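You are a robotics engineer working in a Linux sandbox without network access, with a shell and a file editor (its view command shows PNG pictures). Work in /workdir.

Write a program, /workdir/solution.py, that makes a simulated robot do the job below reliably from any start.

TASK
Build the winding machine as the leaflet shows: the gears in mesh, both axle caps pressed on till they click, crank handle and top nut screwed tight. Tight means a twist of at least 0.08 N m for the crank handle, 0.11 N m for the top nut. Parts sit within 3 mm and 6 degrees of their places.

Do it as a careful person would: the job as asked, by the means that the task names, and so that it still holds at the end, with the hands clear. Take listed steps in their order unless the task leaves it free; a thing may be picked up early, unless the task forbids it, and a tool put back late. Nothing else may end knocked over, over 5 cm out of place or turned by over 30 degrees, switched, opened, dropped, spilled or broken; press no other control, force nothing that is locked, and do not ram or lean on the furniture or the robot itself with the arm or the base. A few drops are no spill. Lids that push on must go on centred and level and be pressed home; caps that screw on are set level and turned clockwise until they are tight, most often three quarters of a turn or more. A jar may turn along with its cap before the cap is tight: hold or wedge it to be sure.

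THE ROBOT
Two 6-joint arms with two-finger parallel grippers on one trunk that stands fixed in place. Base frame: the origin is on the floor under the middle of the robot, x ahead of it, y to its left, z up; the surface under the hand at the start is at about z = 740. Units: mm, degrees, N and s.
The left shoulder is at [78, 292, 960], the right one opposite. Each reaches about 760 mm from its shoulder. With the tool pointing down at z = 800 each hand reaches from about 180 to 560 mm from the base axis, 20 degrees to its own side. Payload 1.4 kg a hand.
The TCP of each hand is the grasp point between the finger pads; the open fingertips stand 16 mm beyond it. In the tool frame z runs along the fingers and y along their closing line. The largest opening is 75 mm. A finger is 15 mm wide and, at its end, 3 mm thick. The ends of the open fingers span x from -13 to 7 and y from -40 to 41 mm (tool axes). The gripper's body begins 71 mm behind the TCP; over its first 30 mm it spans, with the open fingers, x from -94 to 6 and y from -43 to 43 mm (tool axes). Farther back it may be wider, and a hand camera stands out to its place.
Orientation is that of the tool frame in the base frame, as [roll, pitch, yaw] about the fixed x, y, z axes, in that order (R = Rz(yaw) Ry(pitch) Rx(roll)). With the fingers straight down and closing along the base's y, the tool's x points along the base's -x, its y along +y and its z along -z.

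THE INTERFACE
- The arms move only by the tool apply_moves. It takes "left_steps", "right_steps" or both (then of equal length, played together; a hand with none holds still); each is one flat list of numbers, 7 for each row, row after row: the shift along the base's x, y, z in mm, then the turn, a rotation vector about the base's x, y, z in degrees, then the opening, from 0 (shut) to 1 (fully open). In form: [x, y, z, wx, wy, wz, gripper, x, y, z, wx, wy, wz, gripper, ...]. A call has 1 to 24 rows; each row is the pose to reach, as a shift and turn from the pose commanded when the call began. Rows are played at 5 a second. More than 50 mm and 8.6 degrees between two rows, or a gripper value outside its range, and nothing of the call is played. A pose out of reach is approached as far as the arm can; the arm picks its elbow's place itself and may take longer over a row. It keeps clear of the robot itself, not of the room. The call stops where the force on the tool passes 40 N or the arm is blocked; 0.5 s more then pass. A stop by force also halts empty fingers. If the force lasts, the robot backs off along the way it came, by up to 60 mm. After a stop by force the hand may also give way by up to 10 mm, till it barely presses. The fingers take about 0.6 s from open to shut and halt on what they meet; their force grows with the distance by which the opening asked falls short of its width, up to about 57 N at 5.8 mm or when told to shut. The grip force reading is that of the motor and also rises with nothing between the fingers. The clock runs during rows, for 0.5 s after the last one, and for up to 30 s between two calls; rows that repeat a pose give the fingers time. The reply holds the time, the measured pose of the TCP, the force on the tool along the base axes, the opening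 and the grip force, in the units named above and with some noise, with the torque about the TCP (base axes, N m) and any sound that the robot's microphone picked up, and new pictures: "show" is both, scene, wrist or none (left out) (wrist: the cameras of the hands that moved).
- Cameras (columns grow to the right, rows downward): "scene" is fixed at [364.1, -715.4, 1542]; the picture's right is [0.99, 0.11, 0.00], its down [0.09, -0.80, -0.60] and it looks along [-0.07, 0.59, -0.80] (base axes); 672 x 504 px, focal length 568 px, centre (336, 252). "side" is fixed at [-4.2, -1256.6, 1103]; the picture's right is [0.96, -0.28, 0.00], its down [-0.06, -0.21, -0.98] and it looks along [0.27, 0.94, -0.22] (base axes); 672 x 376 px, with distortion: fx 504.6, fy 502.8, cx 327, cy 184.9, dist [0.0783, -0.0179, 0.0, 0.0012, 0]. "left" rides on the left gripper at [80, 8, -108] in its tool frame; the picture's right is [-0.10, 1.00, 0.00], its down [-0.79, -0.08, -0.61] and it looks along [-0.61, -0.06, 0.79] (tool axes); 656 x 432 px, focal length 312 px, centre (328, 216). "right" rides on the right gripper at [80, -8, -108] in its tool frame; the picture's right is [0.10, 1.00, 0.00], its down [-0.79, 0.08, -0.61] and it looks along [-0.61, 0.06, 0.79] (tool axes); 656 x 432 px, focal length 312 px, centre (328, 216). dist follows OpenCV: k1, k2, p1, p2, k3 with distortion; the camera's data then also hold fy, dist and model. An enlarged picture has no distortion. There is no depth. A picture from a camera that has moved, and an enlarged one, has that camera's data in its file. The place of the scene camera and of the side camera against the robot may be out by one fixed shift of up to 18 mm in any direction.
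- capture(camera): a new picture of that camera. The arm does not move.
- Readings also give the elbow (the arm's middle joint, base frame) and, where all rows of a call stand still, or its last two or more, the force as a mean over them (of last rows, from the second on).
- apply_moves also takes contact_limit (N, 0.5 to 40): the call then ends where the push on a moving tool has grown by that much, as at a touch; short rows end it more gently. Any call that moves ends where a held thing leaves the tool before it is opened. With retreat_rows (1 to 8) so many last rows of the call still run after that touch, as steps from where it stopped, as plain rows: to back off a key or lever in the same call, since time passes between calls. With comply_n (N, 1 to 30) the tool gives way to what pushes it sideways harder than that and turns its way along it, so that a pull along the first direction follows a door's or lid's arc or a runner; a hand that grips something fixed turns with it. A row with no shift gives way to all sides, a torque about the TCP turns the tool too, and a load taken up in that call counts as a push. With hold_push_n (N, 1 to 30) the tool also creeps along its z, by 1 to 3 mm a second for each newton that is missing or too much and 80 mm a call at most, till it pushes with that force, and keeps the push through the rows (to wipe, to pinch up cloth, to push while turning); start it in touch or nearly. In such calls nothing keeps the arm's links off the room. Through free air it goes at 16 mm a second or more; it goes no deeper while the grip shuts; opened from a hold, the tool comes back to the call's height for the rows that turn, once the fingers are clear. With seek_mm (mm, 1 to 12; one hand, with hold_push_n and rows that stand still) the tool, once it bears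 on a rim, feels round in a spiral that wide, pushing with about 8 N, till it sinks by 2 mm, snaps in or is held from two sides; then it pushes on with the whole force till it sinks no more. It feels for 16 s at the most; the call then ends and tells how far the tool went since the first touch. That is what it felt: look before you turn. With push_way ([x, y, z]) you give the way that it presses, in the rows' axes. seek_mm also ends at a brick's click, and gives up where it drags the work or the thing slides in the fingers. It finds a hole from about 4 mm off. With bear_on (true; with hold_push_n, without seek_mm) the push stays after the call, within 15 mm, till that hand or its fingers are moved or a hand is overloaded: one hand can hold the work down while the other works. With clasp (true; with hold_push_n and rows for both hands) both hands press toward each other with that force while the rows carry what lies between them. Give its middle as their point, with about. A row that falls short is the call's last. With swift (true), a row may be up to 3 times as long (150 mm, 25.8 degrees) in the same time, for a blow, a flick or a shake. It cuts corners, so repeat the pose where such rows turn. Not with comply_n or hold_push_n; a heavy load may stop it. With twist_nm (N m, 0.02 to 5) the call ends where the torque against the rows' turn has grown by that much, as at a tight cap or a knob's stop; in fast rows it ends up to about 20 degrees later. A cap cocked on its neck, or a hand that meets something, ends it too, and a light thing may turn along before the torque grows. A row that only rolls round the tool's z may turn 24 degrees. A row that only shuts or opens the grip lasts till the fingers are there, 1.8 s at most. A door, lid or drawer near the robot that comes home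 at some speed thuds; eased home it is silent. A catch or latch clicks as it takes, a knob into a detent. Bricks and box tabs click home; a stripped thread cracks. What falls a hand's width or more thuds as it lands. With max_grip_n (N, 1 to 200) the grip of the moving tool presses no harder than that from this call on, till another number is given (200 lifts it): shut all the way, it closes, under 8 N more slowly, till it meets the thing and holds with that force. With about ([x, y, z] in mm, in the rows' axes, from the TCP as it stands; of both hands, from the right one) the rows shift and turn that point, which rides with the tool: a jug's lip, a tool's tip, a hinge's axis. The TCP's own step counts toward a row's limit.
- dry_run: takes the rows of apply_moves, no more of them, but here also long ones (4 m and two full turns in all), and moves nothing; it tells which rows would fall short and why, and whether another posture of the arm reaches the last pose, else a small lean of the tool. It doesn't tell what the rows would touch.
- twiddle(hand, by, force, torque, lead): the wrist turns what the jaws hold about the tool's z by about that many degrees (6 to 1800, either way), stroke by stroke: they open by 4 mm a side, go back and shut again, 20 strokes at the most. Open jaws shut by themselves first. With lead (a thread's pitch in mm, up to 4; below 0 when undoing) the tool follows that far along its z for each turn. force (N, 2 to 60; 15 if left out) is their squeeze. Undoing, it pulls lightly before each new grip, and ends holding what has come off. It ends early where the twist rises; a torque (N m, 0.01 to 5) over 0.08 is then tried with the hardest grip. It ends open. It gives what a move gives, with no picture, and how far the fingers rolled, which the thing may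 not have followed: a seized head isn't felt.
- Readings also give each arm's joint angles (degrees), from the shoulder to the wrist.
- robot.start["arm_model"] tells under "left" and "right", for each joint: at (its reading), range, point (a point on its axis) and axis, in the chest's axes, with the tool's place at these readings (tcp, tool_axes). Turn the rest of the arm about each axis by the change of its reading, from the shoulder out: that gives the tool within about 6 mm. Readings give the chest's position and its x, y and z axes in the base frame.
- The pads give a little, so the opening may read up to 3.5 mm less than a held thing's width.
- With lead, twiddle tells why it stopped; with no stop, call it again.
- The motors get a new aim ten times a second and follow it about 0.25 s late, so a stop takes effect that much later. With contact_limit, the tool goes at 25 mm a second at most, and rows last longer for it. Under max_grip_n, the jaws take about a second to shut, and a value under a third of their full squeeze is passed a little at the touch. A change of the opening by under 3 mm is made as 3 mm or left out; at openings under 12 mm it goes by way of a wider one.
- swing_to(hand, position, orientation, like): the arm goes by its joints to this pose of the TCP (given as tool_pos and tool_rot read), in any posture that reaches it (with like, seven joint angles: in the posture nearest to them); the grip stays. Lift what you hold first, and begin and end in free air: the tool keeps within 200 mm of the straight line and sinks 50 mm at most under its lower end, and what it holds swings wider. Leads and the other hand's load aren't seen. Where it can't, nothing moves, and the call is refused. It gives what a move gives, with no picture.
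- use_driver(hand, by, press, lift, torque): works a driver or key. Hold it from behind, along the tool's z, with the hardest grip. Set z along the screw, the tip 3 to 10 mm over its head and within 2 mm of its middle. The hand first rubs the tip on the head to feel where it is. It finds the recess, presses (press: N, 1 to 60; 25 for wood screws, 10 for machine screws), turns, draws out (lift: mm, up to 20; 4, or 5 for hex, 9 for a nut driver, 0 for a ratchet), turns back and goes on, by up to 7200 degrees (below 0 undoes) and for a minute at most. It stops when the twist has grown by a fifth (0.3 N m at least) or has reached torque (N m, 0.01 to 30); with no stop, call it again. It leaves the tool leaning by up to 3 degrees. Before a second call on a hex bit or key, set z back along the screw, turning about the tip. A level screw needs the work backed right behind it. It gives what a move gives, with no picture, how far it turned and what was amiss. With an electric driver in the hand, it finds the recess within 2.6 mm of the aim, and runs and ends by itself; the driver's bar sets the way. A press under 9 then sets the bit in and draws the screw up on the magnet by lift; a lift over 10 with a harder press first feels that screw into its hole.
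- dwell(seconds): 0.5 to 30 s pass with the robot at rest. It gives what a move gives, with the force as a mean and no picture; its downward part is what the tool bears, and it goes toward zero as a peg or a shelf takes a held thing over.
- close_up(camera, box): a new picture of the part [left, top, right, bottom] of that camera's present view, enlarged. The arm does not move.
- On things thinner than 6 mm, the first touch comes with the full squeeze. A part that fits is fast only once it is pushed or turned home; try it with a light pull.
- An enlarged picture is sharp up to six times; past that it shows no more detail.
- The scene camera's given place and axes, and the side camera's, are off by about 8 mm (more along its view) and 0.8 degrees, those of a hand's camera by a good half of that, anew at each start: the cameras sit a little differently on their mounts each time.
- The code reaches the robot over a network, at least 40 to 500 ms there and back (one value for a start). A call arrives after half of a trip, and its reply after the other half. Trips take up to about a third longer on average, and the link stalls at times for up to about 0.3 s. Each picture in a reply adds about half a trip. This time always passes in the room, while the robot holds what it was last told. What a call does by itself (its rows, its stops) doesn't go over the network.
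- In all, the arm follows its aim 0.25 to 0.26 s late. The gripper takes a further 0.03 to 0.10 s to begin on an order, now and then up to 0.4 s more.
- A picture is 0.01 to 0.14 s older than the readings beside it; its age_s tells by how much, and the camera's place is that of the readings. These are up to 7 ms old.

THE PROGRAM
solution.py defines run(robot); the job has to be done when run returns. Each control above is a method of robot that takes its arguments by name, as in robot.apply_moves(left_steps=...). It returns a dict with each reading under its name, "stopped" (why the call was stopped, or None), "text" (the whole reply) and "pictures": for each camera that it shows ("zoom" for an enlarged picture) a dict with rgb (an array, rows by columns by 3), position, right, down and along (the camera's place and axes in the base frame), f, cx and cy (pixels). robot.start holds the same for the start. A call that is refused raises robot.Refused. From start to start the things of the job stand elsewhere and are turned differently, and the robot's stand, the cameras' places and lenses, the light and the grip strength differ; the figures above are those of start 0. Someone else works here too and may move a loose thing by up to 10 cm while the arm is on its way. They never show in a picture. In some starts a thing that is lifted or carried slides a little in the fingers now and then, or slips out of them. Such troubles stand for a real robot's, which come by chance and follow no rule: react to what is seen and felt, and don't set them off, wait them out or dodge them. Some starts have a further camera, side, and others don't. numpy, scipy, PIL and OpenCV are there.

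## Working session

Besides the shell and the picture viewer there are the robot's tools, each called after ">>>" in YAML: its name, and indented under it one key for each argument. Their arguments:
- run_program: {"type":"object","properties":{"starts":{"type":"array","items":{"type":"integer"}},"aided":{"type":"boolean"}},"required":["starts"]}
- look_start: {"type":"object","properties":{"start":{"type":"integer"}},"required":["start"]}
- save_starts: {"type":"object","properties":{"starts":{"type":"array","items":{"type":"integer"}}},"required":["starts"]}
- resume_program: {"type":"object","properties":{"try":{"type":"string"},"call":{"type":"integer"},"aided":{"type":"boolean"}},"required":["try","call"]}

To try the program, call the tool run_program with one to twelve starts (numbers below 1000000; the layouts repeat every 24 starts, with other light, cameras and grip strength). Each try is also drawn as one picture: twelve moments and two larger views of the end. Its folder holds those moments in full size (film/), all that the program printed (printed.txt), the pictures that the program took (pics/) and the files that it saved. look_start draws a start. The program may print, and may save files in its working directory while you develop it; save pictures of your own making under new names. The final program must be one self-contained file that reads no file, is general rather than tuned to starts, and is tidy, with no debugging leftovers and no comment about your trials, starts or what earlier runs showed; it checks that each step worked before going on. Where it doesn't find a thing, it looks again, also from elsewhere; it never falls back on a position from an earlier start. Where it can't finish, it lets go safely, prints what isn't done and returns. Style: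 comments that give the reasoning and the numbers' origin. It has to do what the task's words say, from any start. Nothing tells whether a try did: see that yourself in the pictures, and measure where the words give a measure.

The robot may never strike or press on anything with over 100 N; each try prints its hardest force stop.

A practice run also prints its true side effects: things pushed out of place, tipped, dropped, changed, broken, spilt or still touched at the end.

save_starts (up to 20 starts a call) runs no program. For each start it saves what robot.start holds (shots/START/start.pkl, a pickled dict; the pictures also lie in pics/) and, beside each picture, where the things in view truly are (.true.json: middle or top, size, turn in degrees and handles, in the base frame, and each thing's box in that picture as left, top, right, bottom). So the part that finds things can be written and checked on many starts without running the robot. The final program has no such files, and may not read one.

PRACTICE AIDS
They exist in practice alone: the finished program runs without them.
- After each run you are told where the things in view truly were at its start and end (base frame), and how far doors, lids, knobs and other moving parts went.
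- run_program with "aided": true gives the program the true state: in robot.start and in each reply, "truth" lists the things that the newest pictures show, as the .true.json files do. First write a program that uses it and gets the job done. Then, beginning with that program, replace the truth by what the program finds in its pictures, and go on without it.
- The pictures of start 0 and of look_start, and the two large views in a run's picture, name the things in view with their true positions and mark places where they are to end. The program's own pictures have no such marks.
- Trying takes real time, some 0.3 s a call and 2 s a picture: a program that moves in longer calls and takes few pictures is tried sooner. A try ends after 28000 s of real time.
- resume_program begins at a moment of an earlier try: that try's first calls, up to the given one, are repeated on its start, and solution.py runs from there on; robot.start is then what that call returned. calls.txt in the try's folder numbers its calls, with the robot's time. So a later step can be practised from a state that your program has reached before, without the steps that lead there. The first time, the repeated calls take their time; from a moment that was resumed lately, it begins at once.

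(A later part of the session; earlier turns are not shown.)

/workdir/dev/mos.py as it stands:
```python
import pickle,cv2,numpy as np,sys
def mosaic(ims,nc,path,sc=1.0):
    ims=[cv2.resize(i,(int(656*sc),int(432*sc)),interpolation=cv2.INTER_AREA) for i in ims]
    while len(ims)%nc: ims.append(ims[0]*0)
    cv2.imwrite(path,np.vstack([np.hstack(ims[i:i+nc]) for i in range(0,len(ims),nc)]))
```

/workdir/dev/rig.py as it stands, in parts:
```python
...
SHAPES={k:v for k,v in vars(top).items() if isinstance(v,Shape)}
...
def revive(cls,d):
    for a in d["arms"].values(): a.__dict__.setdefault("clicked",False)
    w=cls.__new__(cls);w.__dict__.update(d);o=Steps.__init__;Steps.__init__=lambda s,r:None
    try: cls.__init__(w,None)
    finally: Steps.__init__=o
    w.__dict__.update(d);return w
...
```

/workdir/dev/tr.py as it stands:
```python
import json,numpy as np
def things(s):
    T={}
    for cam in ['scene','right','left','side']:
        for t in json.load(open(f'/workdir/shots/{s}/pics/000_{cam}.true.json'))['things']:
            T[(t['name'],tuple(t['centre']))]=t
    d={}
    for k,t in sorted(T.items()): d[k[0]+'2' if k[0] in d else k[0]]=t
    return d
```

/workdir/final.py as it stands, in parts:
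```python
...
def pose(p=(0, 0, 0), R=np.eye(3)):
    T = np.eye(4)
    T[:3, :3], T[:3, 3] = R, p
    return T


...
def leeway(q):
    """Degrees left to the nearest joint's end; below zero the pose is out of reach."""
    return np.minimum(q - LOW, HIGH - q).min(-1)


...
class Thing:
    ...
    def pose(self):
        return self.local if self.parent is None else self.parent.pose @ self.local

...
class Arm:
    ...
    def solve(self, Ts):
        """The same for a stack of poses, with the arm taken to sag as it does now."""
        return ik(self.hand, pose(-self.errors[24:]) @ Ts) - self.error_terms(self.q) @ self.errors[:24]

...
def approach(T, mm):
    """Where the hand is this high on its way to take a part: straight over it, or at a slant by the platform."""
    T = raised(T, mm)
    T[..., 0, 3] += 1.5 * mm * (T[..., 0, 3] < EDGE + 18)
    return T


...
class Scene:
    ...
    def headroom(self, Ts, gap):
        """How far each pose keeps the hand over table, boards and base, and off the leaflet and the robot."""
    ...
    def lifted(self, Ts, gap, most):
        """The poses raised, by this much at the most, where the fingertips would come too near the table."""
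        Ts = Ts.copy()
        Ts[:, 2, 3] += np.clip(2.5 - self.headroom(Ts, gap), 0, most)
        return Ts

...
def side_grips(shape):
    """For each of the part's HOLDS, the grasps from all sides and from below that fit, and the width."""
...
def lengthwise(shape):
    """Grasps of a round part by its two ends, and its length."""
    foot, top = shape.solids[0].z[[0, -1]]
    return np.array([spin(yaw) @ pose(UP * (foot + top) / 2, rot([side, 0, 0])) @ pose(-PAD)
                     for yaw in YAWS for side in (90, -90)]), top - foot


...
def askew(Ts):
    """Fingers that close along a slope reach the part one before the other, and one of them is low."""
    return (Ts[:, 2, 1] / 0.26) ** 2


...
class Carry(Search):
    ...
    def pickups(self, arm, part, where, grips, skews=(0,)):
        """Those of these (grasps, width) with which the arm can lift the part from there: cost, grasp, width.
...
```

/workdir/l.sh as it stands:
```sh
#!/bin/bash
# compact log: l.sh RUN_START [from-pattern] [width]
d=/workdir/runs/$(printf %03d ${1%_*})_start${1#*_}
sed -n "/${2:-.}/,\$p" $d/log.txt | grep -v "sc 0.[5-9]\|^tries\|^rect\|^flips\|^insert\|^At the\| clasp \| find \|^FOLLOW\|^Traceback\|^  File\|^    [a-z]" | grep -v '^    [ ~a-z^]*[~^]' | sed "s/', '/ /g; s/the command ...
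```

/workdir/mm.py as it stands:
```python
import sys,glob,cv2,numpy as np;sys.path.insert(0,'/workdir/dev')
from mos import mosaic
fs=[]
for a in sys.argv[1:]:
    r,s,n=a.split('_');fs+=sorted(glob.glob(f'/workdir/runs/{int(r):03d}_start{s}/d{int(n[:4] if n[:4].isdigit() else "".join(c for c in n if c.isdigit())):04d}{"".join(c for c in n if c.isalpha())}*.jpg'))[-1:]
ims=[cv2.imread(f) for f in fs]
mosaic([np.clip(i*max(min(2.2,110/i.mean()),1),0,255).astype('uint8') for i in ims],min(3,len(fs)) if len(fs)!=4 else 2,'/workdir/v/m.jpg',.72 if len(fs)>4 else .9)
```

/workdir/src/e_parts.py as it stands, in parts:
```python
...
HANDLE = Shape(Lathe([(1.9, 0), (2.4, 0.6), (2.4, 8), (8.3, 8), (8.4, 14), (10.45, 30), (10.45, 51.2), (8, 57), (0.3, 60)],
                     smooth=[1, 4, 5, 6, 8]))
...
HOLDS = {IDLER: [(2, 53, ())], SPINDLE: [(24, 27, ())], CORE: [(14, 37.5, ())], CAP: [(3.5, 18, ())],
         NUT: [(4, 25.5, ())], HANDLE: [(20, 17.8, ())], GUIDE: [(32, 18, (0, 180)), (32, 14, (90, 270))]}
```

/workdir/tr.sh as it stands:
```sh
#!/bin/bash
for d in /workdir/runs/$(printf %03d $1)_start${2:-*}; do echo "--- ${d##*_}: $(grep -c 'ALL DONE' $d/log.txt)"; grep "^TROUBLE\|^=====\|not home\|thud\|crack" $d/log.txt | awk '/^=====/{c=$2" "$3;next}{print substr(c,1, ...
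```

>>> run_program:
  starts: [14,39,17,43,34,36,24,25,26,27,28,29]
  aided: true

```text
start 14: the program ran to its end; ended at 1932 s after 986 calls; force stops 0; side effects: none; picture: runs/049_start14/film.png
truly, at the start (base frame, mm): machine base middle [451.0, 16.0, 816.0], turned -30.0 degrees; large gear middle [616.0, -287.0, 757.0], turned -90.0 degrees; idler gear middle [323.0, -345.0, 755.0], turned 164.0 degrees; spindle gear middle [306.0, -175.0, 774.0], turned -62.0 degrees; yarn plate middle [583.0, 358.0, 753.0], turned 90.0 degrees; winding core middle [369.0, 331.0, 776.0], turned 89.0 degrees; yarn guide middle [493.0, 370.0, 801.0], turned -9.0 degrees; axle cap middle [393.0, -325.0, 753.0], turned 177.0 degrees; axle cap middle [395.0, -394.0, 753.0], turned -166.0 degrees; crank handle middle [625.0, -389.0, 750.0], turned 176.0 degrees; top nut middle [388.0, 422.0, 754.0], turned -84.0 degrees; machine parts board middle [424.0, 320.0, 751.0], turned -99.0 degrees; gear board middle [477.0, -287.0, 749.0], turned -90.0 degrees
truly, at the end (base frame, mm): machine base middle [448.0, 17.0, 816.0], turned -30.0 degrees; large gear middle [513.0, -19.0, 775.0], turned -157.0 degrees; idler gear middle [445.0, 20.0, 775.0], turned -94.0 degrees; spindle gear middle [408.0, 40.0, 798.0], turned -136.0 degrees; yarn plate middle [408.0, 40.0, 812.0], turned -44.0 degrees; winding core middle [408.0, 40.0, 850.0], turned -44.0 degrees; yarn guide middle [344.0, 77.0, 801.0], turned 150.0 degrees; axle cap middle [445.0, 19.0, 794.0], turned -173.0 degrees; axle cap middle [513.0, -20.0, 794.0], turned -135.0 degrees; crank handle middle [478.0, -34.0, 796.0], turned 91.0 degrees; top nut middle [408.0, 40.0, 890.0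], turned -64.0 degrees; machine parts board middle [424.0, 320.0, 751.0], turned -99.0 degrees; gear board middle [477.0, -287.0, 749.0], turned -90.0 degrees

start 39: the program ran to its end; ended at 1772 s after 1074 calls; force stops 0; side effects: none; picture: runs/049_start39/film.png
truly, at the start (base frame, mm): machine base middle [483.0, -14.0, 816.0], turned -1.0 degrees; large gear middle [577.0, -290.0, 757.0], turned -2.0 degrees; idler gear middle [396.0, -270.0, 757.0], turned 31.0 degrees; spindle gear middle [515.0, -404.0, 780.0], turned -83.0 degrees; yarn plate middle [462.0, 174.0, 754.0], turned -36.0 degrees; winding core middle [672.0, 241.0, 774.0], turned -14.0 degrees; yarn guide middle [583.0, 271.0, 801.0], turned -7.0 degrees; axle cap middle [436.0, -492.0, 747.0], turned 11.0 degrees; axle cap middle [590.0, -505.0, 747.0], turned -32.0 degrees; crank handle middle [467.0, -521.0, 749.0], turned 53.0 degrees; top nut middle [538.0, 336.0, 752.0], turned -129.0 degrees; gear board middle [530.0, -373.0, 749.0], turned -91.0 degrees; machine parts board middle [516.0, 219.0, 751.0], turned -97.0 degrees
truly, at the end (base frame, mm): machine base middle [478.0, -2.0, 816.0], turned 3.0 degrees; large gear middle [553.0, 2.0, 775.0], turned 56.0 degrees; idler gear middle [475.0, -2.0, 775.0], turned -150.0 degrees; spindle gear middle [432.0, -5.0, 798.0], turned 108.0 degrees; yarn plate middle [432.0, -5.0, 812.0], turned 110.0 degrees; winding core middle [432.0, -5.0, 850.0], turned 110.0 degrees; yarn guide middle [358.0, -9.0, 801.0], turned 3.0 degrees; axle cap middle [553.0, 2.0, 794.0], turned 104.0 degrees; axle cap middle [475.0, -2.0, 794.0], turned 111.0 degrees; crank handle middle [575.0, 34.0, 796.0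], turned 131.0 degrees; top nut middle [432.0, -5.0, 890.0], turned 136.0 degrees; gear board middle [530.0, -373.0, 749.0], turned -91.0 degrees; machine parts board middle [516.0, 219.0, 751.0], turned -97.0 degrees
truly, parts that move: light switch rocker turns from -7 (shut) to 7 (open) degrees: 7 at the start, 7 to 7 on the way, 7 at the end

start 17: the program ran to its end; ended at 1868 s after 945 calls; force stops 0; side effects: none; picture: runs/049_start17/film.png
truly, at the start (base frame, mm): machine base middle [324.0, -83.0, 816.0], turned -178.0 degrees; large gear middle [432.0, -276.0, 757.0], turned -172.0 degrees; idler gear middle [219.0, -287.0, 756.0], turned 175.0 degrees; spindle gear middle [468.0, -455.0, 780.0], turned -44.0 degrees; yarn plate middle [250.0, 193.0, 754.0], turned -81.0 degrees; winding core middle [416.0, 287.0, 776.0], turned -94.0 degrees; yarn guide middle [424.0, 341.0, 801.0], turned 5.0 degrees; axle cap middle [207.0, -421.0, 747.0], turned 43.0 degrees; axle cap middle [365.0, -364.0, 753.0], turned 32.0 degrees; crank handle middle [185.0, -388.0, 749.0], turned 36.0 degrees; top nut middle [471.0, 336.0, 754.0], turned -85.0 degrees; machine parts board middle [369.0, 277.0, 751.0], turned -85.0 degrees; gear board middle [369.0, -371.0, 749.0], turned -89.0 degrees; machine leaflet middle [649.0, -112.0, 873.0], turned -90.0 degrees
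truly, at the end (base frame, mm): machine base middle [323.0, -81.0, 816.0], turned -177.0 degrees; large gear middle [249.0, -85.0, 775.0], turned -57.0 degrees; idler gear middle [327.0, -81.0, 775.0], turned -8.0 degrees; spindle gear middle [369.0, -79.0, 798.0], turned 30.0 degrees; yarn plate middle [369.0, -79.0, 812.0], turned -149.0 degrees; winding core middle [369.0, -79.0, 850.0], turned -150.0 degrees; yarn guide middle [424.0, 341.0, 801.0], turned 5.0 degrees; axle cap middle [249.0, -85.0, 794.0], turned 115.0 degrees; axle cap middle [327.0, -81.0, 794.0], turned 156.0 degrees; crank handle middle [185.0, -387.0, 749.0], turned 36.0 degrees; top nut middle [369.0, -79.0, 890.0], turned -123.0 degrees; gear board middle [369.0, -371.0, 749.0], turned -89.0 degrees; machine parts board middle [369.0, 277.0, 751.0], turned -85.0 degrees
truly, parts that move: light switch rocker turns from -7 (shut) to 7 (open) degrees: 7 at the start, 7 to 7 on the way, 7 at the end
EXC Trouble('the crank handle could not be fitted') ['run:89', 'run:10', 'whole:70', 'build:129']

start 43: the program ran to its end; ended at 1758 s after 1035 calls; force stops 0; side effects: none; picture: runs/049_start43/film.png
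truly, at the start (base frame, mm): machine base middle [405.0, -27.0, 816.0], turned -178.0 degrees; large gear middle [456.0, -330.0, 757.0], turned 124.0 degrees; idler gear middle [301.0, -288.0, 757.0], turned -94.0 degrees; spindle gear middle [295.0, -357.0, 780.0], turned 7.0 degrees; yarn plate middle [391.0, 116.0, 754.0], turned -92.0 degrees; winding core middle [256.0, 117.0, 775.0], turned -2.0 degrees; yarn guide middle [456.0, 258.0, 801.0], turned 4.0 degrees; axle cap middle [574.0, -372.0, 747.0], turned -114.0 degrees; axle cap middle [333.0, -475.0, 753.0], turned 70.0 degrees; crank handle middle [224.0, -461.0, 749.0], turned -140.0 degrees; top nut middle [263.0, 235.0, 754.0], turned 22.0 degrees; machine parts board middle [400.0, 194.0, 751.0], turned -86.0 degrees; gear board middle [408.0, -384.0, 749.0], turned -88.0 degrees
truly, at the end (base frame, mm): machine base middle [404.0, -25.0, 816.0], turned -178.0 degrees; large gear middle [329.0, -28.0, 775.0], turned 51.0 degrees; idler gear middle [407.0, -26.0, 775.0], turned 172.0 degrees; spindle gear middle [450.0, -23.0, 798.0], turned -54.0 degrees; yarn plate middle [450.0, -23.0, 812.0], turned 38.0 degrees; winding core middle [450.0, -23.0, 850.0], turned 38.0 degrees; yarn guide middle [524.0, -20.0, 801.0], turned 3.0 degrees; axle cap middle [329.0, -29.0, 794.0], turned -136.0 degrees; axle cap middle [407.0, -25.0, 794.0], turned -156.0 degrees; crank handle middle [353.0, 1.0, 796.0], turned -3.0 degrees; top nut middle [450.0, -23.0, 890.0], turned 74.0 degrees; gear board middle [408.0, -384.0, 749.0], turned -88.0 degrees; machine parts board middle [400.0, 194.0, 751.0], turned -86.0 degrees
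truly, parts that move: light switch rocker turns from -7 (shut) to 7 (open) degrees: 7 at the start, 7 to 7 on the way, 7 at the end

start 34: the program ran to its end; ended at 2649 s after 1309 calls; force stops 0; side effects: none; picture: runs/049_start34/film.png
truly, at the start (base frame, mm): machine base middle [523.0, -115.0, 816.0], turned -178.0 degrees; large gear middle [577.0, -271.0, 757.0], turned 91.0 degrees; idler gear middle [423.0, -453.0, 756.0], turned -78.0 degrees; spindle gear middle [455.0, -293.0, 780.0], turned -153.0 degrees; yarn plate middle [717.0, 207.0, 754.0], turned -165.0 degrees; winding core middle [533.0, 343.0, 776.0], turned -126.0 degrees; yarn guide middle [644.0, 294.0, 801.0], turned -2.0 degrees; axle cap middle [432.0, -351.0, 753.0], turned 162.0 degrees; axle cap middle [496.0, -504.0, 750.0], turned 28.0 degrees; crank handle middle [678.0, -468.0, 755.0], turned -70.0 degrees; top nut middle [488.0, 120.0, 752.0], turned -1.0 degrees; gear board middle [566.0, -385.0, 749.0], turned -90.0 degrees; machine parts board middle [582.0, 235.0, 751.0], turned -92.0 degrees
truly, at the end (base frame, mm): machine base middle [519.0, -110.0, 816.0], turned 179.0 degrees; large gear middle [444.0, -109.0, 775.0], turned 53.0 degrees; idler gear middle [523.0, -111.0, 775.0], turned 89.0 degrees; spindle gear middle [565.0, -111.0, 798.0], turned -12.0 degrees; yarn plate middle [565.0, -111.0, 812.0], turned -10.0 degrees; winding core middle [565.0, -111.0, 850.0], turned -10.0 degrees; yarn guide middle [639.0, -113.0, 801.0], turned -2.0 degrees; axle cap middle [523.0, -110.0, 794.0], turned 141.0 degrees; axle cap middle [444.0, -109.0, 794.0], turned 80.0 degrees; crank handle middle [467.0, -78.0, 796.0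], turned -132.0 degrees; top nut middle [565.0, -111.0, 890.0], turned -48.0 degrees; gear board middle [566.0, -385.0, 749.0], turned -90.0 degrees; machine parts board middle [582.0, 235.0, 751.0], turned -92.0 degrees

start 36: the program ran to its end; ended at 2094 s after 1203 calls; force stops 0; side effects: none; picture: runs/049_start36/film.png
truly, at the start (base frame, mm): machine base middle [501.0, 66.0, 816.0], turned -160.0 degrees; large gear middle [601.0, -175.0, 757.0], turned -17.0 degrees; idler gear middle [465.0, -211.0, 757.0], turned 10.0 degrees; spindle gear middle [415.0, -363.0, 778.0], turned -28.0 degrees; yarn plate middle [557.0, 297.0, 754.0], turned -108.0 degrees; winding core middle [541.0, 474.0, 774.0], turned -15.0 degrees; yarn guide middle [578.0, 395.0, 801.0], turned -18.0 degrees; axle cap middle [398.0, -175.0, 753.0], turned -49.0 degrees; axle cap middle [360.0, -272.0, 747.0], turned 146.0 degrees; crank handle middle [690.0, -320.0, 749.0], turned 25.0 degrees; top nut middle [442.0, 273.0, 754.0], turned -175.0 degrees; machine parts board middle [503.0, 356.0, 751.0], turned -108.0 degrees; gear board middle [522.0, -236.0, 749.0], turned -88.0 degrees
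truly, at the end (base frame, mm): machine base middle [532.0, 66.0, 816.0], turned -149.0 degrees; large gear middle [468.0, 27.0, 775.0], turned 58.0 degrees; idler gear middle [535.0, 67.0, 775.0], turned -156.0 degrees; spindle gear middle [571.0, 89.0, 798.0], turned -151.0 degrees; yarn plate middle [571.0, 89.0, 812.0], turned 31.0 degrees; winding core middle [571.0, 89.0, 850.0], turned 31.0 degrees; yarn guide middle [634.0, 128.0, 801.0], turned -149.0 degrees; axle cap middle [535.0, 67.0, 794.0], turned 42.0 degrees; axle cap middle [468.0, 27.0, 794.0], turned 159.0 degrees; crank handle middle [488.0, 59.0, 796.0], turned 22.0 degrees; top nut middle [571.0, 89.0, 890.0], turned 176.0 degrees; machine parts board middle [502.0, 356.0, 751.0], turned -108.0 degrees; gear board middle [522.0, -236.0, 749.0], turned -88.0 degrees

start 24: the program ran to its end; ended at 1907 s after 1012 calls; force stops 0; side effects: none; picture: runs/049_start24/film.png
truly, at the start (base frame, mm): machine base middle [383.0, -14.0, 816.0], turned 141.0 degrees; large gear middle [473.0, -303.0, 757.0], turned -100.0 degrees; idler gear middle [271.0, -224.0, 756.0], turned -34.0 degrees; spindle gear middle [280.0, -297.0, 780.0], turned 169.0 degrees; yarn plate middle [513.0, 318.0, 754.0], turned -14.0 degrees; winding core middle [282.0, 250.0, 776.0], turned -97.0 degrees; yarn guide middle [432.0, 359.0, 801.0], turned 4.0 degrees; axle cap middle [273.0, -424.0, 750.0], turned 75.0 degrees; axle cap middle [503.0, -392.0, 753.0], turned -118.0 degrees; crank handle middle [378.0, -450.0, 753.0], turned -178.0 degrees; top nut middle [497.0, 206.0, 754.0], turned -161.0 degrees; machine parts board middle [377.0, 295.0, 751.0], turned -86.0 degrees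; gear board middle [403.0, -327.0, 749.0], turned -100.0 degrees; machine leaflet middle [687.0, -78.0, 873.0], turned -89.0 degrees
truly, at the end (base frame, mm): machine base middle [385.0, -11.0, 816.0], turned 141.0 degrees; large gear middle [328.0, 37.0, 775.0], turned -13.0 degrees; idler gear middle [388.0, -13.0, 775.0], turned -65.0 degrees; spindle gear middle [421.0, -40.0, 798.0], turned -135.0 degrees; yarn plate middle [421.0, -40.0, 812.0], turned 47.0 degrees; winding core middle [421.0, -40.0, 850.0], turned -43.0 degrees; yarn guide middle [478.0, -87.0, 801.0], turned -39.0 degrees; axle cap middle [388.0, -13.0, 794.0], turned -114.0 degrees; axle cap middle [328.0, 37.0, 794.0], turned -61.0 degrees; crank handle middle [365.0, 28.0, 796.0], turned -149.0 degrees; top nut middle [421.0, -40.0, 890.0], turned 170.0 degrees; machine parts board middle [377.0, 295.0, 751.0], turned -86.0 degrees; gear board middle [403.0, -327.0, 749.0], turned -100.0 degrees

start 25: the program ran to its end; ended at 1876 s after 1057 calls; force stops 0; side effects: none; picture: runs/049_start25/film.png
truly, at the start (base frame, mm): machine base middle [460.0, 65.0, 816.0], turned 131.0 degrees; large gear middle [622.0, -218.0, 757.0], turned 85.0 degrees; idler gear middle [471.0, -143.0, 757.0], turned -126.0 degrees; spindle gear middle [408.0, -345.0, 778.0], turned -17.0 degrees; yarn plate middle [541.0, 300.0, 754.0], turned 169.0 degrees; winding core middle [428.0, 457.0, 776.0], turned 70.0 degrees; yarn guide middle [559.0, 449.0, 801.0], turned -4.0 degrees; axle cap middle [364.0, -130.0, 747.0], turned -92.0 degrees; axle cap middle [498.0, -265.0, 753.0], turned -175.0 degrees; crank handle middle [359.0, -292.0, 750.0], turned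 -162.0 degrees; top nut middle [669.0, 468.0, 748.0], turned -41.0 degrees; machine parts board middle [495.0, 393.0, 751.0], turned -94.0 degrees; gear board middle [525.0, -227.0, 749.0], turned -92.0 degrees
truly, at the end (base frame, mm): machine base middle [456.0, 66.0, 816.0], turned 131.0 degrees; large gear middle [407.0, 122.0, 775.0], turned 55.0 degrees; idler gear middle [458.0, 63.0, 775.0], turned 39.0 degrees; spindle gear middle [486.0, 31.0, 798.0], turned -177.0 degrees; yarn plate middle [486.0, 31.0, 812.0], turned -85.0 degrees; winding core middle [486.0, 31.0, 850.0], turned -175.0 degrees; yarn guide middle [534.0, -25.0, 801.0], turned -50.0 degrees; axle cap middle [458.0, 63.0, 794.0], turned -82.0 degrees; axle cap middle [407.0, 123.0, 794.0], turned 161.0 degrees; crank handle middle [429.0, 154.0, 796.0], turned 89.0 degrees; top nut middle [486.0, 31.0, 890.0], turned -101.0 degrees; machine parts board middle [495.0, 393.0, 751.0], turned -94.0 degrees; gear board middle [525.0, -227.0, 749.0], turned -92.0 degrees
truly, parts that move: light switch rocker turns from -7 (shut) to 7 (open) degrees: 7 at the start, 7 to 7 on the way, 7 at the end

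start 26: the program ran to its end; ended at 2566 s after 1353 calls; force stops 0; side effects: none; picture: runs/049_start26/film.png
truly, at the start (base frame, mm): machine base middle [497.0, -49.0, 816.0], turned -70.0 degrees; large gear middle [616.0, -447.0, 757.0], turned 8.0 degrees; idler gear middle [345.0, -453.0, 756.0], turned -36.0 degrees; spindle gear middle [496.0, -259.0, 780.0], turned -12.0 degrees; yarn plate middle [517.0, 214.0, 754.0], turned 28.0 degrees; winding core middle [321.0, 201.0, 774.0], turned 137.0 degrees; yarn guide middle [510.0, 368.0, 801.0], turned 9.0 degrees; axle cap middle [377.0, -366.0, 753.0], turned 149.0 degrees; axle cap middle [361.0, -261.0, 753.0], turned 67.0 degrees; crank handle middle [602.0, -317.0, 755.0], turned 171.0 degrees; top nut middle [600.0, 365.0, 752.0], turned -90.0 degrees; machine parts board middle [460.0, 300.0, 751.0], turned -81.0 degrees; gear board middle [478.0, -345.0, 749.0], turned -93.0 degrees
truly, at the end (base frame, mm): machine base middle [491.0, -47.0, 816.0], turned -72.0 degrees; large gear middle [514.0, -118.0, 775.0], turned 116.0 degrees; idler gear middle [490.0, -44.0, 775.0], turned 76.0 degrees; spindle gear middle [476.0, -3.0, 798.0], turned -100.0 degrees; yarn plate middle [476.0, -3.0, 812.0], turned 171.0 degrees; winding core middle [476.0, -3.0, 850.0], turned 172.0 degrees; yarn guide middle [454.0, 67.0, 801.0], turned -72.0 degrees; axle cap middle [514.0, -119.0, 794.0], turned 148.0 degrees; axle cap middle [490.0, -44.0, 794.0], turned 14.0 degrees; crank handle middle [497.0, -84.0, 796.0], turned -28.0 degrees; top nut middle [477.0, -4.0, 890.0], turned -127.0 degrees; gear board middle [478.0, -345.0, 749.0], turned -93.0 degrees; machine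 parts board middle [460.0, 300.0, 751.0], turned -81.0 degrees
truly, parts that move: door lever turns from 0 (shut) to 40 (open) degrees: -0 at the start, -0 to -0 on the way, -0 at the end; light switch rocker turns from -7 (shut) to 7 (open) degrees: 7 at the start, 7 to 7 on the way, 7 at the end

start 27: the program ran to its end; ended at 2291 s after 1170 calls; force stops 0; side effects: none; picture: runs/049_start27/film.png
truly, at the start (base frame, mm): machine base middle [396.0, -107.0, 816.0], turned -13.0 degrees; large gear middle [534.0, -385.0, 757.0], turned -24.0 degrees; idler gear middle [380.0, -279.0, 757.0], turned -85.0 degrees; spindle gear middle [281.0, -414.0, 778.0], turned 37.0 degrees; yarn plate middle [476.0, 155.0, 754.0], turned 141.0 degrees; winding core middle [564.0, 333.0, 774.0], turned 148.0 degrees; yarn guide middle [478.0, 291.0, 801.0], turned -2.0 degrees; axle cap middle [570.0, -500.0, 747.0], turned 172.0 degrees; axle cap middle [356.0, -395.0, 753.0], turned 28.0 degrees; crank handle middle [524.0, -536.0, 749.0], turned 115.0 degrees; top nut middle [565.0, 254.0, 752.0], turned 53.0 degrees; machine parts board middle [416.0, 234.0, 751.0], turned -92.0 degrees; gear board middle [433.0, -370.0, 749.0], turned -91.0 degrees; machine leaflet middle [690.0, -76.0, 873.0], turned -91.0 degrees
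truly, at the end (base frame, mm): machine base middle [394.0, -105.0, 816.0], turned -15.0 degrees; large gear middle [466.0, -124.0, 775.0], turned -148.0 degrees; idler gear middle [390.0, -104.0, 775.0], turned 91.0 degrees; spindle gear middle [349.0, -93.0, 798.0], turned 163.0 degrees; yarn plate middle [349.0, -93.0, 812.0], turned -105.0 degrees; winding core middle [349.0, -93.0, 850.0], turned -105.0 degrees; yarn guide middle [278.0, -74.0, 801.0], turned -15.0 degrees; axle cap middle [466.0, -124.0, 794.0], turned -130.0 degrees; axle cap middle [390.0, -104.0, 794.0], turned 64.0 degrees; crank handle middle [434.0, -144.0, 796.0], turned 108.0 degrees; top nut middle [349.0, -93.0, 890.0], turned 29.0 degrees; gear board middle [433.0, -370.0, 749.0], turned -91.0 degrees; machine parts board middle [416.0, 234.0, 751.0], turned -92.0 degrees
truly, parts that move: light switch rocker turns from -7 (shut) to 7 (open) degrees: 7 at the start, 7 to 7 on the way, 7 at the end

start 28: the program ran to its end; ended at 1821 s after 1046 calls; force stops 0; side effects: none; picture: runs/049_start28/film.png
truly, at the start (base frame, mm): machine base middle [430.0, -60.0, 816.0], turned 10.0 degrees; large gear middle [518.0, -289.0, 757.0], turned 89.0 degrees; idler gear middle [306.0, -352.0, 754.0], turned 164.0 degrees; spindle gear middle [630.0, -257.0, 777.0], turned -86.0 degrees; yarn plate middle [321.0, 386.0, 754.0], turned 76.0 degrees; winding core middle [535.0, 286.0, 776.0], turned -112.0 degrees; yarn guide middle [502.0, 378.0, 801.0], turned 9.0 degrees; axle cap middle [605.0, -387.0, 753.0], turned 118.0 degrees; axle cap middle [366.0, -413.0, 753.0], turned -14.0 degrees; crank handle middle [363.0, -300.0, 755.0],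 turned -109.0 degrees; top nut middle [314.0, 225.0, 751.0], turned 22.0 degrees; machine parts board middle [453.0, 309.0, 751.0], turned -81.0 degrees; gear board middle [466.0, -335.0, 749.0], turned -90.0 degrees; machine leaflet middle [727.0, 5.0, 873.0], turned -88.0 degrees
truly, at the end (base frame, mm): machine base middle [427.0, -60.0, 816.0], turned 11.0 degrees; large gear middle [501.0, -45.0, 775.0], turned -136.0 degrees; idler gear middle [424.0, -61.0, 775.0], turned -53.0 degrees; spindle gear middle [382.0, -69.0, 798.0], turned -154.0 degrees; yarn plate middle [382.0, -69.0, 812.0], turned -152.0 degrees; winding core middle [382.0, -69.0, 850.0], turned 118.0 degrees; yarn guide middle [310.0, -83.0, 801.0], turned 12.0 degrees; axle cap middle [501.0, -46.0, 794.0], turned 167.0 degrees; axle cap middle [424.0, -61.0, 794.0], turned 18.0 degrees; crank handle middle [473.0, -72.0, 796.0], turned -3.0 degrees; top nut middle [382.0, -69.0, 890.0], turned -1.0 degrees; gear board middle [466.0, -335.0, 749.0], turned -90.0 degrees; machine parts board middle [453.0, 309.0, 751.0], turned -81.0 degrees
truly, parts that move: light switch rocker turns from -7 (shut) to 7 (open) degrees: 7 at the start, 7 to 7 on the way, 7 at the end

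start 29: the program ran to its end; ended at 1807 s after 994 calls; force stops 0; side effects: none; picture: runs/049_start29/film.png
truly, at the start (base frame, mm): machine base middle [357.0, 108.0, 816.0], turned -7.0 degrees; large gear middle [444.0, -193.0, 757.0], turned 100.0 degrees; idler gear middle [221.0, -275.0, 755.0], turned 142.0 degrees; spindle gear middle [244.0, -121.0, 780.0], turned 23.0 degrees; yarn plate middle [224.0, 412.0, 752.0], turned -17.0 degrees; winding core middle [417.0, 358.0, 776.0], turned 25.0 degrees; yarn guide middle [441.0, 458.0, 801.0], turned 1.0 degrees; axle cap middle [292.0, -282.0, 753.0], turned -166.0 degrees; axle cap middle [405.0, -284.0, 753.0], turned -74.0 degrees; crank handle middle [258.0, -192.0, 755.0], turned 138.0 degrees; top nut middle [299.0, 291.0, 754.0], turned 114.0 degrees; gear board middle [376.0, -207.0, 749.0], turned -94.0 degrees; machine parts board middle [382.0, 397.0, 751.0], turned -89.0 degrees; machine leaflet middle [636.0, 70.0, 873.0], turned -90.0 degrees
truly, at the end (base frame, mm): machine base middle [359.0, 112.0, 816.0], turned -6.0 degrees; large gear middle [433.0, 105.0, 775.0], turned -46.0 degrees; idler gear middle [355.0, 113.0, 775.0], turned -41.0 degrees; spindle gear middle [313.0, 117.0, 798.0], turned 120.0 degrees; yarn plate middle [313.0, 117.0, 812.0], turned 121.0 degrees; winding core middle [313.0, 117.0, 850.0], turned 31.0 degrees; yarn guide middle [239.0, 124.0, 801.0], turned 174.0 degrees; axle cap middle [433.0, 105.0, 794.0], turned 161.0 degrees; axle cap middle [355.0, 113.0, 794.0], turned -69.0 degrees; crank handle middle [460.0, 78.0, 796.0], turned -86.0 degrees; top nut middle [313.0, 117.0, 890.0], turned 66.0 degrees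; machine parts board middle [382.0, 397.0, 751.0], turned -89.0 degrees; gear board middle [377.0, -207.0, 749.0], turned -94.0 degrees
truly, parts that move: light switch rocker turns from -7 (shut) to 7 (open) degrees: 7 at the start, 7 to 7 on the way, 7 at the end
```

```bash
cd /workdir; N=12 ./tr.sh 49
```

```text
--- start14: 1
winding c|428 the winding core is not where it was ['build obtain take see']
--- start17: 0
spindle g|79 the spindle gear is not where it was ['build obtain take see']
crank han|718 no hand can take the crank handle ['build obtain']
crank han|742 no hand can take the crank handle ['build obtain']
crank han|769 no hand can take the crank handle ['build obtain']
crank han|793 no hand can take the crank handle ['build obtain']
crank han|818 no hand can take the crank handle ['build obtain']
crank han|842 no hand can take the crank handle ['build obtain']
crank han|866 no hand can take the crank handle ['build obtain']
crank han|893 no hand can take the crank handle ['build obtain']
crank han|918 no hand can take the crank handle ['build obtain']
crank han|945 no hand can take the crank handle ['build obtain']
crank han|945 the crank handle could not be fitted ['build']
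--- start24: 1
second ca|322 the second cap is not where it was ['build obtain take see']
--- start25: 1
crank han|983 the left arm fell 26 mm short ['build tighten_handle wind turn
--- start26: 1
|155 the top nut is not to be seen ['prepare survey find']
idler gea|225 the idler gear is not where it was ['build obtain take see']
winding c|552 the right arm was  the held thing left the tool ['show_underside go travel
top nut|811 the top nut is not to be seen ['build obtain find']
--- start27: 1
|161 the top nut is not to be seen ['prepare survey find']
yarn plat|439 the left arm was  the held thing left the tool ['take rise line
yarn plat|480 the left arm was  the held thing left the tool ['take rise line
top nut|815 the right arm was  the held thing left the tool ['build tighten_nut turn
crank han|1099 the right arm fell 26 mm short ['build tighten_handle wind turn
--- start28: 1
top nut|552 the left arm was  the held thing left the tool ['bring go travel
--- start29: 1
idler gea|137 the idler gear is not where it was ['build obtain take see']
--- start34: 1
yarn guid|1233 the yarn guide can't be brought to its place in this grasp ['build put_guide bring']
--- start36: 1
spindle g|121 the right arm fell 127 mm short ['build put_spindle lower line
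spindle g|127 the right arm fell 38 mm short ['free_hands lift_off lift rise line
--- start39: 1
--- start43: 1
```

```bash
cd /workdir; grep -n "checkpoint" runs/049_start17/log.txt | tail -3; sed -n 125,234p src/f_plan.py; ./l.sh 49_36 "===== spindle" 200 | head -30
```

```text
288:== checkpoint 463  t=855 real=1626 cpu=156
378:== checkpoint 545  t=997 real=1899 cpu=187
448:== checkpoint 703  t=1371 real=2673 cpu=204
        cost, i = cheapest(self.bound(window) + extra, lambda i: self.worst(i, window) + extra[i])
        return cost, None if i is None else self.Ts[i]


def cheapest(rough, cost, limit=np.inf):
    """The least cost under the limit and its index (or None), given a lower bound for each."""
    best = None
    for i in np.argsort(rough, axis=None):
        if rough.flat[i] >= limit:
            break
        if cost(i) < limit:
            limit, best = cost(i), i
    return limit, best


def skeleton(hand, q):
    """Points along the middle of the forearm, wrist and hand."""
    T, points, _ = links(hand, q)
    return np.vstack([np.linspace(points[2], points[3], 6), points[4],
                      apply(T, [(-44, 0, -135), (-70, 0, -70), (-15, 0, -70), (0, 0, 0), (80, 0, -115)])])


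def apart(arm, q, other, q_other):
    """How far the arms keep from each other at these joint angles, taking each to be 100 mm thick."""
    return np.linalg.norm(skeleton(arm.hand, q)[:, None] - skeleton(other.hand, q_other), axis=2).min() - 100


def find_way(scene, arm, other, goal, margin):
    """Joint angles to pass through on the way to goal: straight if that is clear, else over a higher pose.
    Near its ends the way may be as tight as they are; elsewhere it keeps the margin. None if there is none."""
    gap, load = arm.gap, arm.held and (arm.held.shape, arm.held.local)

    def room(q):
        T = arm.true_pose(q) if q is arm.q or q is goal else shift @ fk(arm.hand, q + bend)
        return min(scene.distance(T, gap, load), scene.headroom(T[None], gap)[0], apart(arm, q, other, other.q))

    def clear(a, b):
        n = int(np.linalg.norm((b - a) * LEVERS) / 12) + 2
        for t in sorted(np.linspace(0, 1, n)[1:-1], key=lambda t: abs(t - 0.5)):
            q = a + t * (b - a)
            want = min([margin] + [r - 3 + margin / 90 * np.linalg.norm((q - end) * LEVERS) for end, r in ends])
            if room(q) < want:
                return False
        return True

    shift, bend = pose(arm.errors[24:]), arm.error_terms(goal) @ arm.errors[:24]
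    ends = [(q, room(q)) for q in (arm.q, goal)]
    if clear(arm.q, goal):
        return [goal]
    random = np.random.default_rng(0)

    def higher(q, mm):
        up = ik(arm.hand, raised(fk(arm.hand, q), mm))
        return up if leeway(up) > 3 else q - [0, mm / 8, 0, 0, 0, 0]

    ways = [[higher((arm.q + goal) / 2, mm)] for mm in (40, 80, 130)]
    ways += [[higher(arm.q, mm), higher(goal, mm)] for mm in (30, 60, 100, 150, 200)]
    ways += [[higher(q, random.uniform(20, 200)) + random.normal(0, 8, 6) for q in (arm.q, goal)] for _ in range(60)]
    for way in ways:
        stops = [arm.q, *way, goal]
        if leeway(np.array(way)).min() > 3 and all(map(clear, stops, stops[1:])):
            return stops[1:]
    return None


def pinches(shape, G, width):
    """Whether this grasp meets the part with the pads alone, which give by about 1.5 mm each."""
    skin = apply(inv(G), shape.skin())
    return hand_distance(skin, width + OPEN).min() > 1.2 and hand_distance(skin, width).min() > -1.5


@functools.cache
def grasps(shape, grip, lean):
    """The grasps (in the part's frame) at this lean from its axis, one for each of YAWS, and which of them fit."""
    floor, width, flats = grip
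    G = np.array([grasp(floor, yaw, lean) for yaw in YAWS])
    return G, pinches(shape, G[flats[0] // 10 if flats else 0], width) & np.isin(YAWS, flats or YAWS)


@functools.cache
def side_grips(shape):
    """For each of the part's HOLDS, the grasps from all sides and from below that fit, and the width."""
    grips = []
    for height, width, flats in HOLDS.get(shape, ()):
        G = np.array([[tool([0, 0, height], yaw, lean) @ pose(-PAD) for yaw in flats or YAWS]
                      for lean in range(30, 331, 10)])
        grips.append((np.vstack([row for row in G if pinches(shape, row[0], width)]), width))
    return grips


def lengthwise(shape):
    """Grasps of a round part by its two ends, and its length."""
    foot, top = shape.solids[0].z[[0, -1]]
    return np.array([spin(yaw) @ pose(UP * (foot + top) / 2, rot([side, 0, 0])) @ pose(-PAD)
                     for yaw in YAWS for side in (90, -90)]), top - foot


def opening(G, width):
    """How wide the fingers open for a grasp; more where they meet the part's axis at a slant."""
    return min(width + OPEN + 30 * abs(G[2, 1]), 75)


def askew(Ts):
    """Fingers that close along a slope reach the part one before the other, and one of them is low."""
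    return (Ts[:, 2, 1] / 0.26) ** 2


def grasp_options(scene, arm, shape, T, grip, lean, rises):
    G, fits = grasps(shape, grip, lean)
    return Options(scene, arm, T @ G, grip[1] + OPEN, rises, np.where(fits, askew(T @ G), np.inf))
===== spindle gear
 86 take right spindle gear 17.7 -> 1.00
   89 r dle gear f673 sc 0.31 0.67 d [ 0.3 -5.2  0.7 -0.2 -0.  -0.1] 0.4s
 92 bring right 145.0 -> 
   96 r base     f601 sc 0.41 0.21 d [0. 0. 0. 0. 0. 0.] FAILED
   100 r base     f592 sc 0.27 0.26 d [0. 0. 0. 0. 0. 0.] FAILED
   108 r base     f593 sc 0.00 0.00 d [0. 0. 0. 0. 0. 0.] FAILED
 108 lower right 121.0 0.0 2.5 0.0 -> 119.77
 108 enter right 127.5 6.5 -> 
   118 r base     f592 sc 0.00 0.00 d [0. 0. 0. 0. 0. 0.] FAILED
 118 ease right 118.0 -> 
TROUBLE 121 the right arm fell 127 mm short ['build:121 put_spindle:44 lower:256 line:193 follow:164']
TROUBLE 127 the right arm fell 38 mm short ['free_hands:52 lift_off:34 lift:131 rise:199 line:193 follow:164']
   133 r dle gear f673 sc 0.18 0.70 d [-0.1  2.9 -9.8 16.9  1.3  0. ] 0.4s
spots [4.4] [372.49 -68.5  809.84]
   142 r dle gear f653 sc 0.27 0.70 d [  0.4  -3.4   2.7 -10.3  -1.    0.3] 0.5s
 149 set_down right -> 
 174 take left spindle gear 17.7 -> 1.00
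 180 bring left 145.0 -> 
   184 l base     f721 sc 0.20 0.27 d [0. 0. 0. 0. 0. 0.] FAILED
   188 l base     f724 sc 0.00 0.00 d [0. 0. 0. 0. 0. 0.] FAILED
   196 l base     f713 sc 0.11 0.19 d [0. 0. 0. 0. 0. 0.] FAILED
 196 lower left 121.0 0.0 2.5 0.0 -> 117.33
 196 enter left 127.5 6.5 -> 
   200 l base     f713 sc 0.09 0.19 d [0. 0. 0. 0. 0. 0.] FAILED
   212 l base     f716 sc 0.12 0.23 d [0. 0. 0. 0. 0. 0.] FAILED
 212 ease left 118.0 -> 
 217 lower left 4.0 -> 8.61
 222 leave left 85.0 -> 0.54
   TRUE spindle gear: in base [-46.14  -0.72] foot 3.0 top 71.0 yaw -149.0 tilt 0 base [537.0, 61.0] -151.0 0
```

```bash
cd /workdir; sed -n '/86 take/,/TROUBLE 127/p' runs/049_start36/log.txt | cut -c1-330 | tail -32; sed -n 117,124p runs/049_start36/calls.txt
```

```text
 86 take right spindle gear 17.7 -> 1.00
   89 r dle gear f673 sc 0.31 0.67 d [ 0.3 -5.2  0.7 -0.2 -0.  -0.1] 0.4s
   91 l base     f450 sc 0.71 0.72 d [-0.6 -1.5 -0.4  0.1  0.1 -0.3] 0.7s
 92 bring right 145.0 -> 
   94 r dle gear f670 sc 0.68 0.68 d [ 0.  -0.1  0.2  0.1  0.  -0. ] 0.5s
   95 l base     f651 sc 0.74 d [ 0.  -0.1  0.   0.   0.1 -0. ] 0.2s
   95 l dle gear f651 sc 0.79 0.79 d [ 1.   1.6  1.1 -0.1 -0.1 -0.1] 0.3s
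   96 r base     f601 sc 0.41 0.21 d [0. 0. 0. 0. 0. 0.] FAILED
   98 r dle gear f672 sc 0.67 0.67 d [ 0.  -0.   0.1 -0.  -0.  -0. ] 0.4s
   99 l base     f675 sc 0.74 d [-0.   0.  -0.1  0.   0.   0. ] 0.2s
   99 l dle gear f675 sc 0.79 0.79 d [ 0.4  0.5  0.7 -0.1 -0.  -0. ] 0.3s
   100 r base     f592 sc 0.27 0.26 d [0. 0. 0. 0. 0. 0.] FAILED
   106 r dle gear f671 sc 0.69 0.68 d [-0.  -0.  -0.  -0.1 -0.  -0. ] 0.5s
   107 l base     f702 sc 0.81 d [ 0.1 -0.  -0.1  0.   0.1  0. ] 0.2s
   107 l dle gear f702 sc 0.80 0.80 d [ 0.6  0.6  1.  -0.2 -0.1 -0.1] 0.3s
   108 r base     f593 sc 0.00 0.00 d [0. 0. 0. 0. 0. 0.] FAILED
 108 lower right 121.0 0.0 2.5 0.0 -> 119.77
 108 enter right 127.5 6.5 -> 
   116 r dle gear f671 sc 0.69 0.68 d [ 0.  -0.   0.  -0.1 -0.   0. ] 0.6s
   117 l base     f712 sc 0.80 d [ 0.  -0.  -0.1  0.   0.   0. ] 0.2s
   117 l dle gear f712 sc 0.79 0.79 d [-0.3 -0.7  0.2 -0.1  0.1 -0.3] 0.4s
   118 r base     f592 sc 0.00 0.00 d [0. 0. 0. 0. 0. 0.] FAILED
 118 ease right 118.0 -> 
TROUBLE 121 the right arm fell 127 mm short ['build:121', 'put_spindle:44', 'lower:256', 'line:193', 'follow:164']
FOLLOW 121 the right arm fell 127 mm short from [37.84 43.03 61.59 24.87 87.68 -2.03] to [38.01 49.05 77.03  3.43 87.74 -1.84] at [37.43 43.73 73.87 -6.11 90.62 -1.77] [37.4, 43.7, 0.0, 73.9, -6.1, 90.6, -1.8] [581.13  94.28 949.11] [-2.3, -2.7, 1.4]
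At the spindle gear: the right arm fell 127 mm short.
TROUBLE 127 the right arm fell 38 mm short ['free_hands:52', 'lift_off:34', 'lift:131', 'rise:199', 'line:193', 'follow:164']
117 208.6 s close_up
118 209.4 s close_up
119 215.2 s apply_moves
120 217.2 s apply_moves
121 218.1 s swing_to
122 219.0 s swing_to
123 219.8 s swing_to
124 220.6 s apply_moves
```

```bash
cd /workdir; cat > /tmp/a2.py <<'E'
import sys,pickle;sys.path.insert(0,'/workdir/dev')
from rig import *
class R:
    start={};Refused=Exception
def load(run,n,start):
    class U(pickle.Unpickler):
        def persistent_load(s,k): return None if k=='robot' else SHAPES[k]
    return revive(Job,U(open(glob.glob(f'/workdir/runs/{run:03d}_start{start}/cp{n}.pkl')[0],'rb')).load())
if __name__=='__main__':
    w=load(49,703,17);part=w.things['crank handle'];print(part.pose.round(2),part.mid)
    scene=w.scene(part);arm=w.arms['right']
    for nm,(G,width) in (('side',side_grips(HANDLE)[0]),('len',lengthwise(HANDLE))):
        Ts=part.pose@G;k=(Ts[:,2,2]<-0.3)&(askew(Ts)<3);Ts=Ts[k];gap=width+14
        print(nm,len(Ts),'headroom',np.sort(scene.headroom(Ts,gap))[-5:],'leeway ok',(leeway(arm.solve(Ts))>5).sum())
        Ts=scene.lifted(Ts,gap,3.5)
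        for T in Ts:
            h=scene.headroom(T[None],gap)[0];l=leeway(arm.solve(T))
            if h>-12 and l>-10: print(T[:3,3],T[:3,2],T[:3,1],f'{h:.1f} {l:.1f}',[round(scene.headroom(approach(T,m)[None],gap)[0],1) for m in (18,35)],round(leeway(arm.solve(approach(T,35))),1))
E
python3 /tmp/a2.py | head -50; python3 mm.py 49_17_718
```

```text
[[  -0.     -0.85   -0.52  199.45]
 [   0.     -0.52    0.85 -406.2 ]
 [  -1.      0.      0.01  751.28]
 [   0.      0.      0.      1.  ]] [ 184.5  -381.94  751.43]
side 95 headroom [-4.84 -4.74 -4.2  -3.34 -2.46] leeway ok 47
[ 192.02 -394.13  761.75] [-0.34  0.55 -0.76] [ 0.85  0.52 -0.  ] -8.0 34.5 [np.float64(10.4), np.float64(27.4)] 23.6
[ 189.08 -394.43  762.19] [-0.01  0.58 -0.81] [0.8  0.49 0.34] -11.2 44.1 [np.float64(0.2), np.float64(16.5)] 35.6
[ 192.5  -392.33  762.53] [-0.39  0.35 -0.85] [ 0.84  0.52 -0.18] -4.7 41.8 [np.float64(13.3), np.float64(32.6)] 29.6
[ 193.62 -391.64  762.18] [-0.52  0.27 -0.81] [ 0.8   0.49 -0.34] -1.3 38.3 [np.float64(12.8), np.float64(29.8)] 25.3
[ 191.86 -391.06  763.19] [-0.32  0.21 -0.92] [ 0.84  0.52 -0.18] -8.9 43.7 [np.float64(13.4), np.float64(32.9)] 38.1
[ 193.07 -390.31  762.81] [-0.46  0.13 -0.88] [ 0.8   0.49 -0.34] -2.0 46.8 [np.float64(13.0), np.float64(30.0)] 33.1
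[ 192.39 -388.95  763.2 ] [-0.38 -0.03 -0.92] [ 0.8   0.49 -0.34] -4.7 38.8 [np.float64(13.5), np.float64(30.5)] 40.9
[ 191.61 -387.59  763.34] [-0.29 -0.18 -0.94] [ 0.8   0.49 -0.34] -9.6 30.6 [np.float64(13.8), np.float64(31.3)] 44.6
len 30 headroom [-23.38 -23.33 -17.44 -10.91  -9.08] leeway ok 21
[ 187.57 -378.33  762.72] [-0.43 -0.26 -0.87] [-0.52  0.85  0.01] -9.1 34.5 [np.float64(11.5), np.float64(26.0)] 42.4
[ 188.66 -377.66  761.82] [-0.55 -0.33 -0.77] [-0.52  0.85  0.01] -7.4 42.1 [np.float64(10.0), np.float64(25.7)] 34.9
```

```bash
cd /workdir; cat > /tmp/a3.py <<'E'
import sys;sys.path.insert(0,'/tmp')
from a2 import *
import f_plan
w=load(49,703,17);part=w.things['crank handle'];arm=w.arms['right'];P0=part.local.copy()
for holds in ([(20,17.8,())],[(12,16.7,())],[(9,16.7,())],[(4,4.8,())],[(48,20.9,())]):
    HOLDS[HANDLE]=holds;side_grips.cache_clear()
    try: side_grips(HANDLE)
    except ValueError: print(holds,'none');continue
    out=[]
    for dx in (0,-4,-8,-12):
        part.local=pose([dx,0,0])@P0
        ways=w.pickups(arm,part,part.pose,side_grips(HANDLE),(0,20,-20,35,-35));ways=[x for x in ways]
        out.append(f'{len(ways)}:{ways[0][0]:.1f}' if ways else '-')
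    print(holds,len(side_grips(HANDLE)[0][0]),out)
E
python3 /tmp/a3.py
```

```text
[(20, 17.8, ())] 792 ['-', '-', '-', '-']
[(12, 16.7, ())] 972 ['-', '-', '-', '-']
[(9, 16.7, ())] 972 ['-', '-', '-', '-']
[(4, 4.8, ())] none
[(48, 20.9, ())] 1116 ['-', '-', '-', '-']
```

```bash
cd /workdir; python3 - <<'E'
import sys;sys.path.insert(0,'/workdir/dev')
from tr import things
for s in range(20):
    t=things(s)
    print(s,[(k[:10],v['centre'][:2],v['yaw'],v['tilt']) for k,v in t.items() if v['centre'][0]<235])
E
ls runs/049_start17/pics | tail -5; ls runs/049_start17/film
```

```text
0 []
1 []
2 []
3 []
4 []
5 [('idler gear', [221.0, -275.0], 142.0, 10), ('yarn plate', [224.0, 412.0], -17.0, 6)]
6 []
7 []
8 []
9 []
10 []
11 []
12 []
13 []
14 []
15 []
16 []
17 [('axle cap', [207.0, -421.0], 43.0, 0), ('crank hand', [185.0, -388.0], 36.0, 87), ('idler gear', [219.0, -287.0], 175.0, 10)]
18 []
19 [('crank hand', [224.0, -461.0], -140.0, 87)]
995_zoom.png
997_zoom.json
997_zoom.png
998_zoom.json
998_zoom.png
00_0s.png
01_64s.png
02_114s.png
03_187s.png
04_304s.png
05_474s.png
06_650s.png
07_894s.png
08_1103s.png
09_1367s.png
10_1596s.png
11_1868s.png
```

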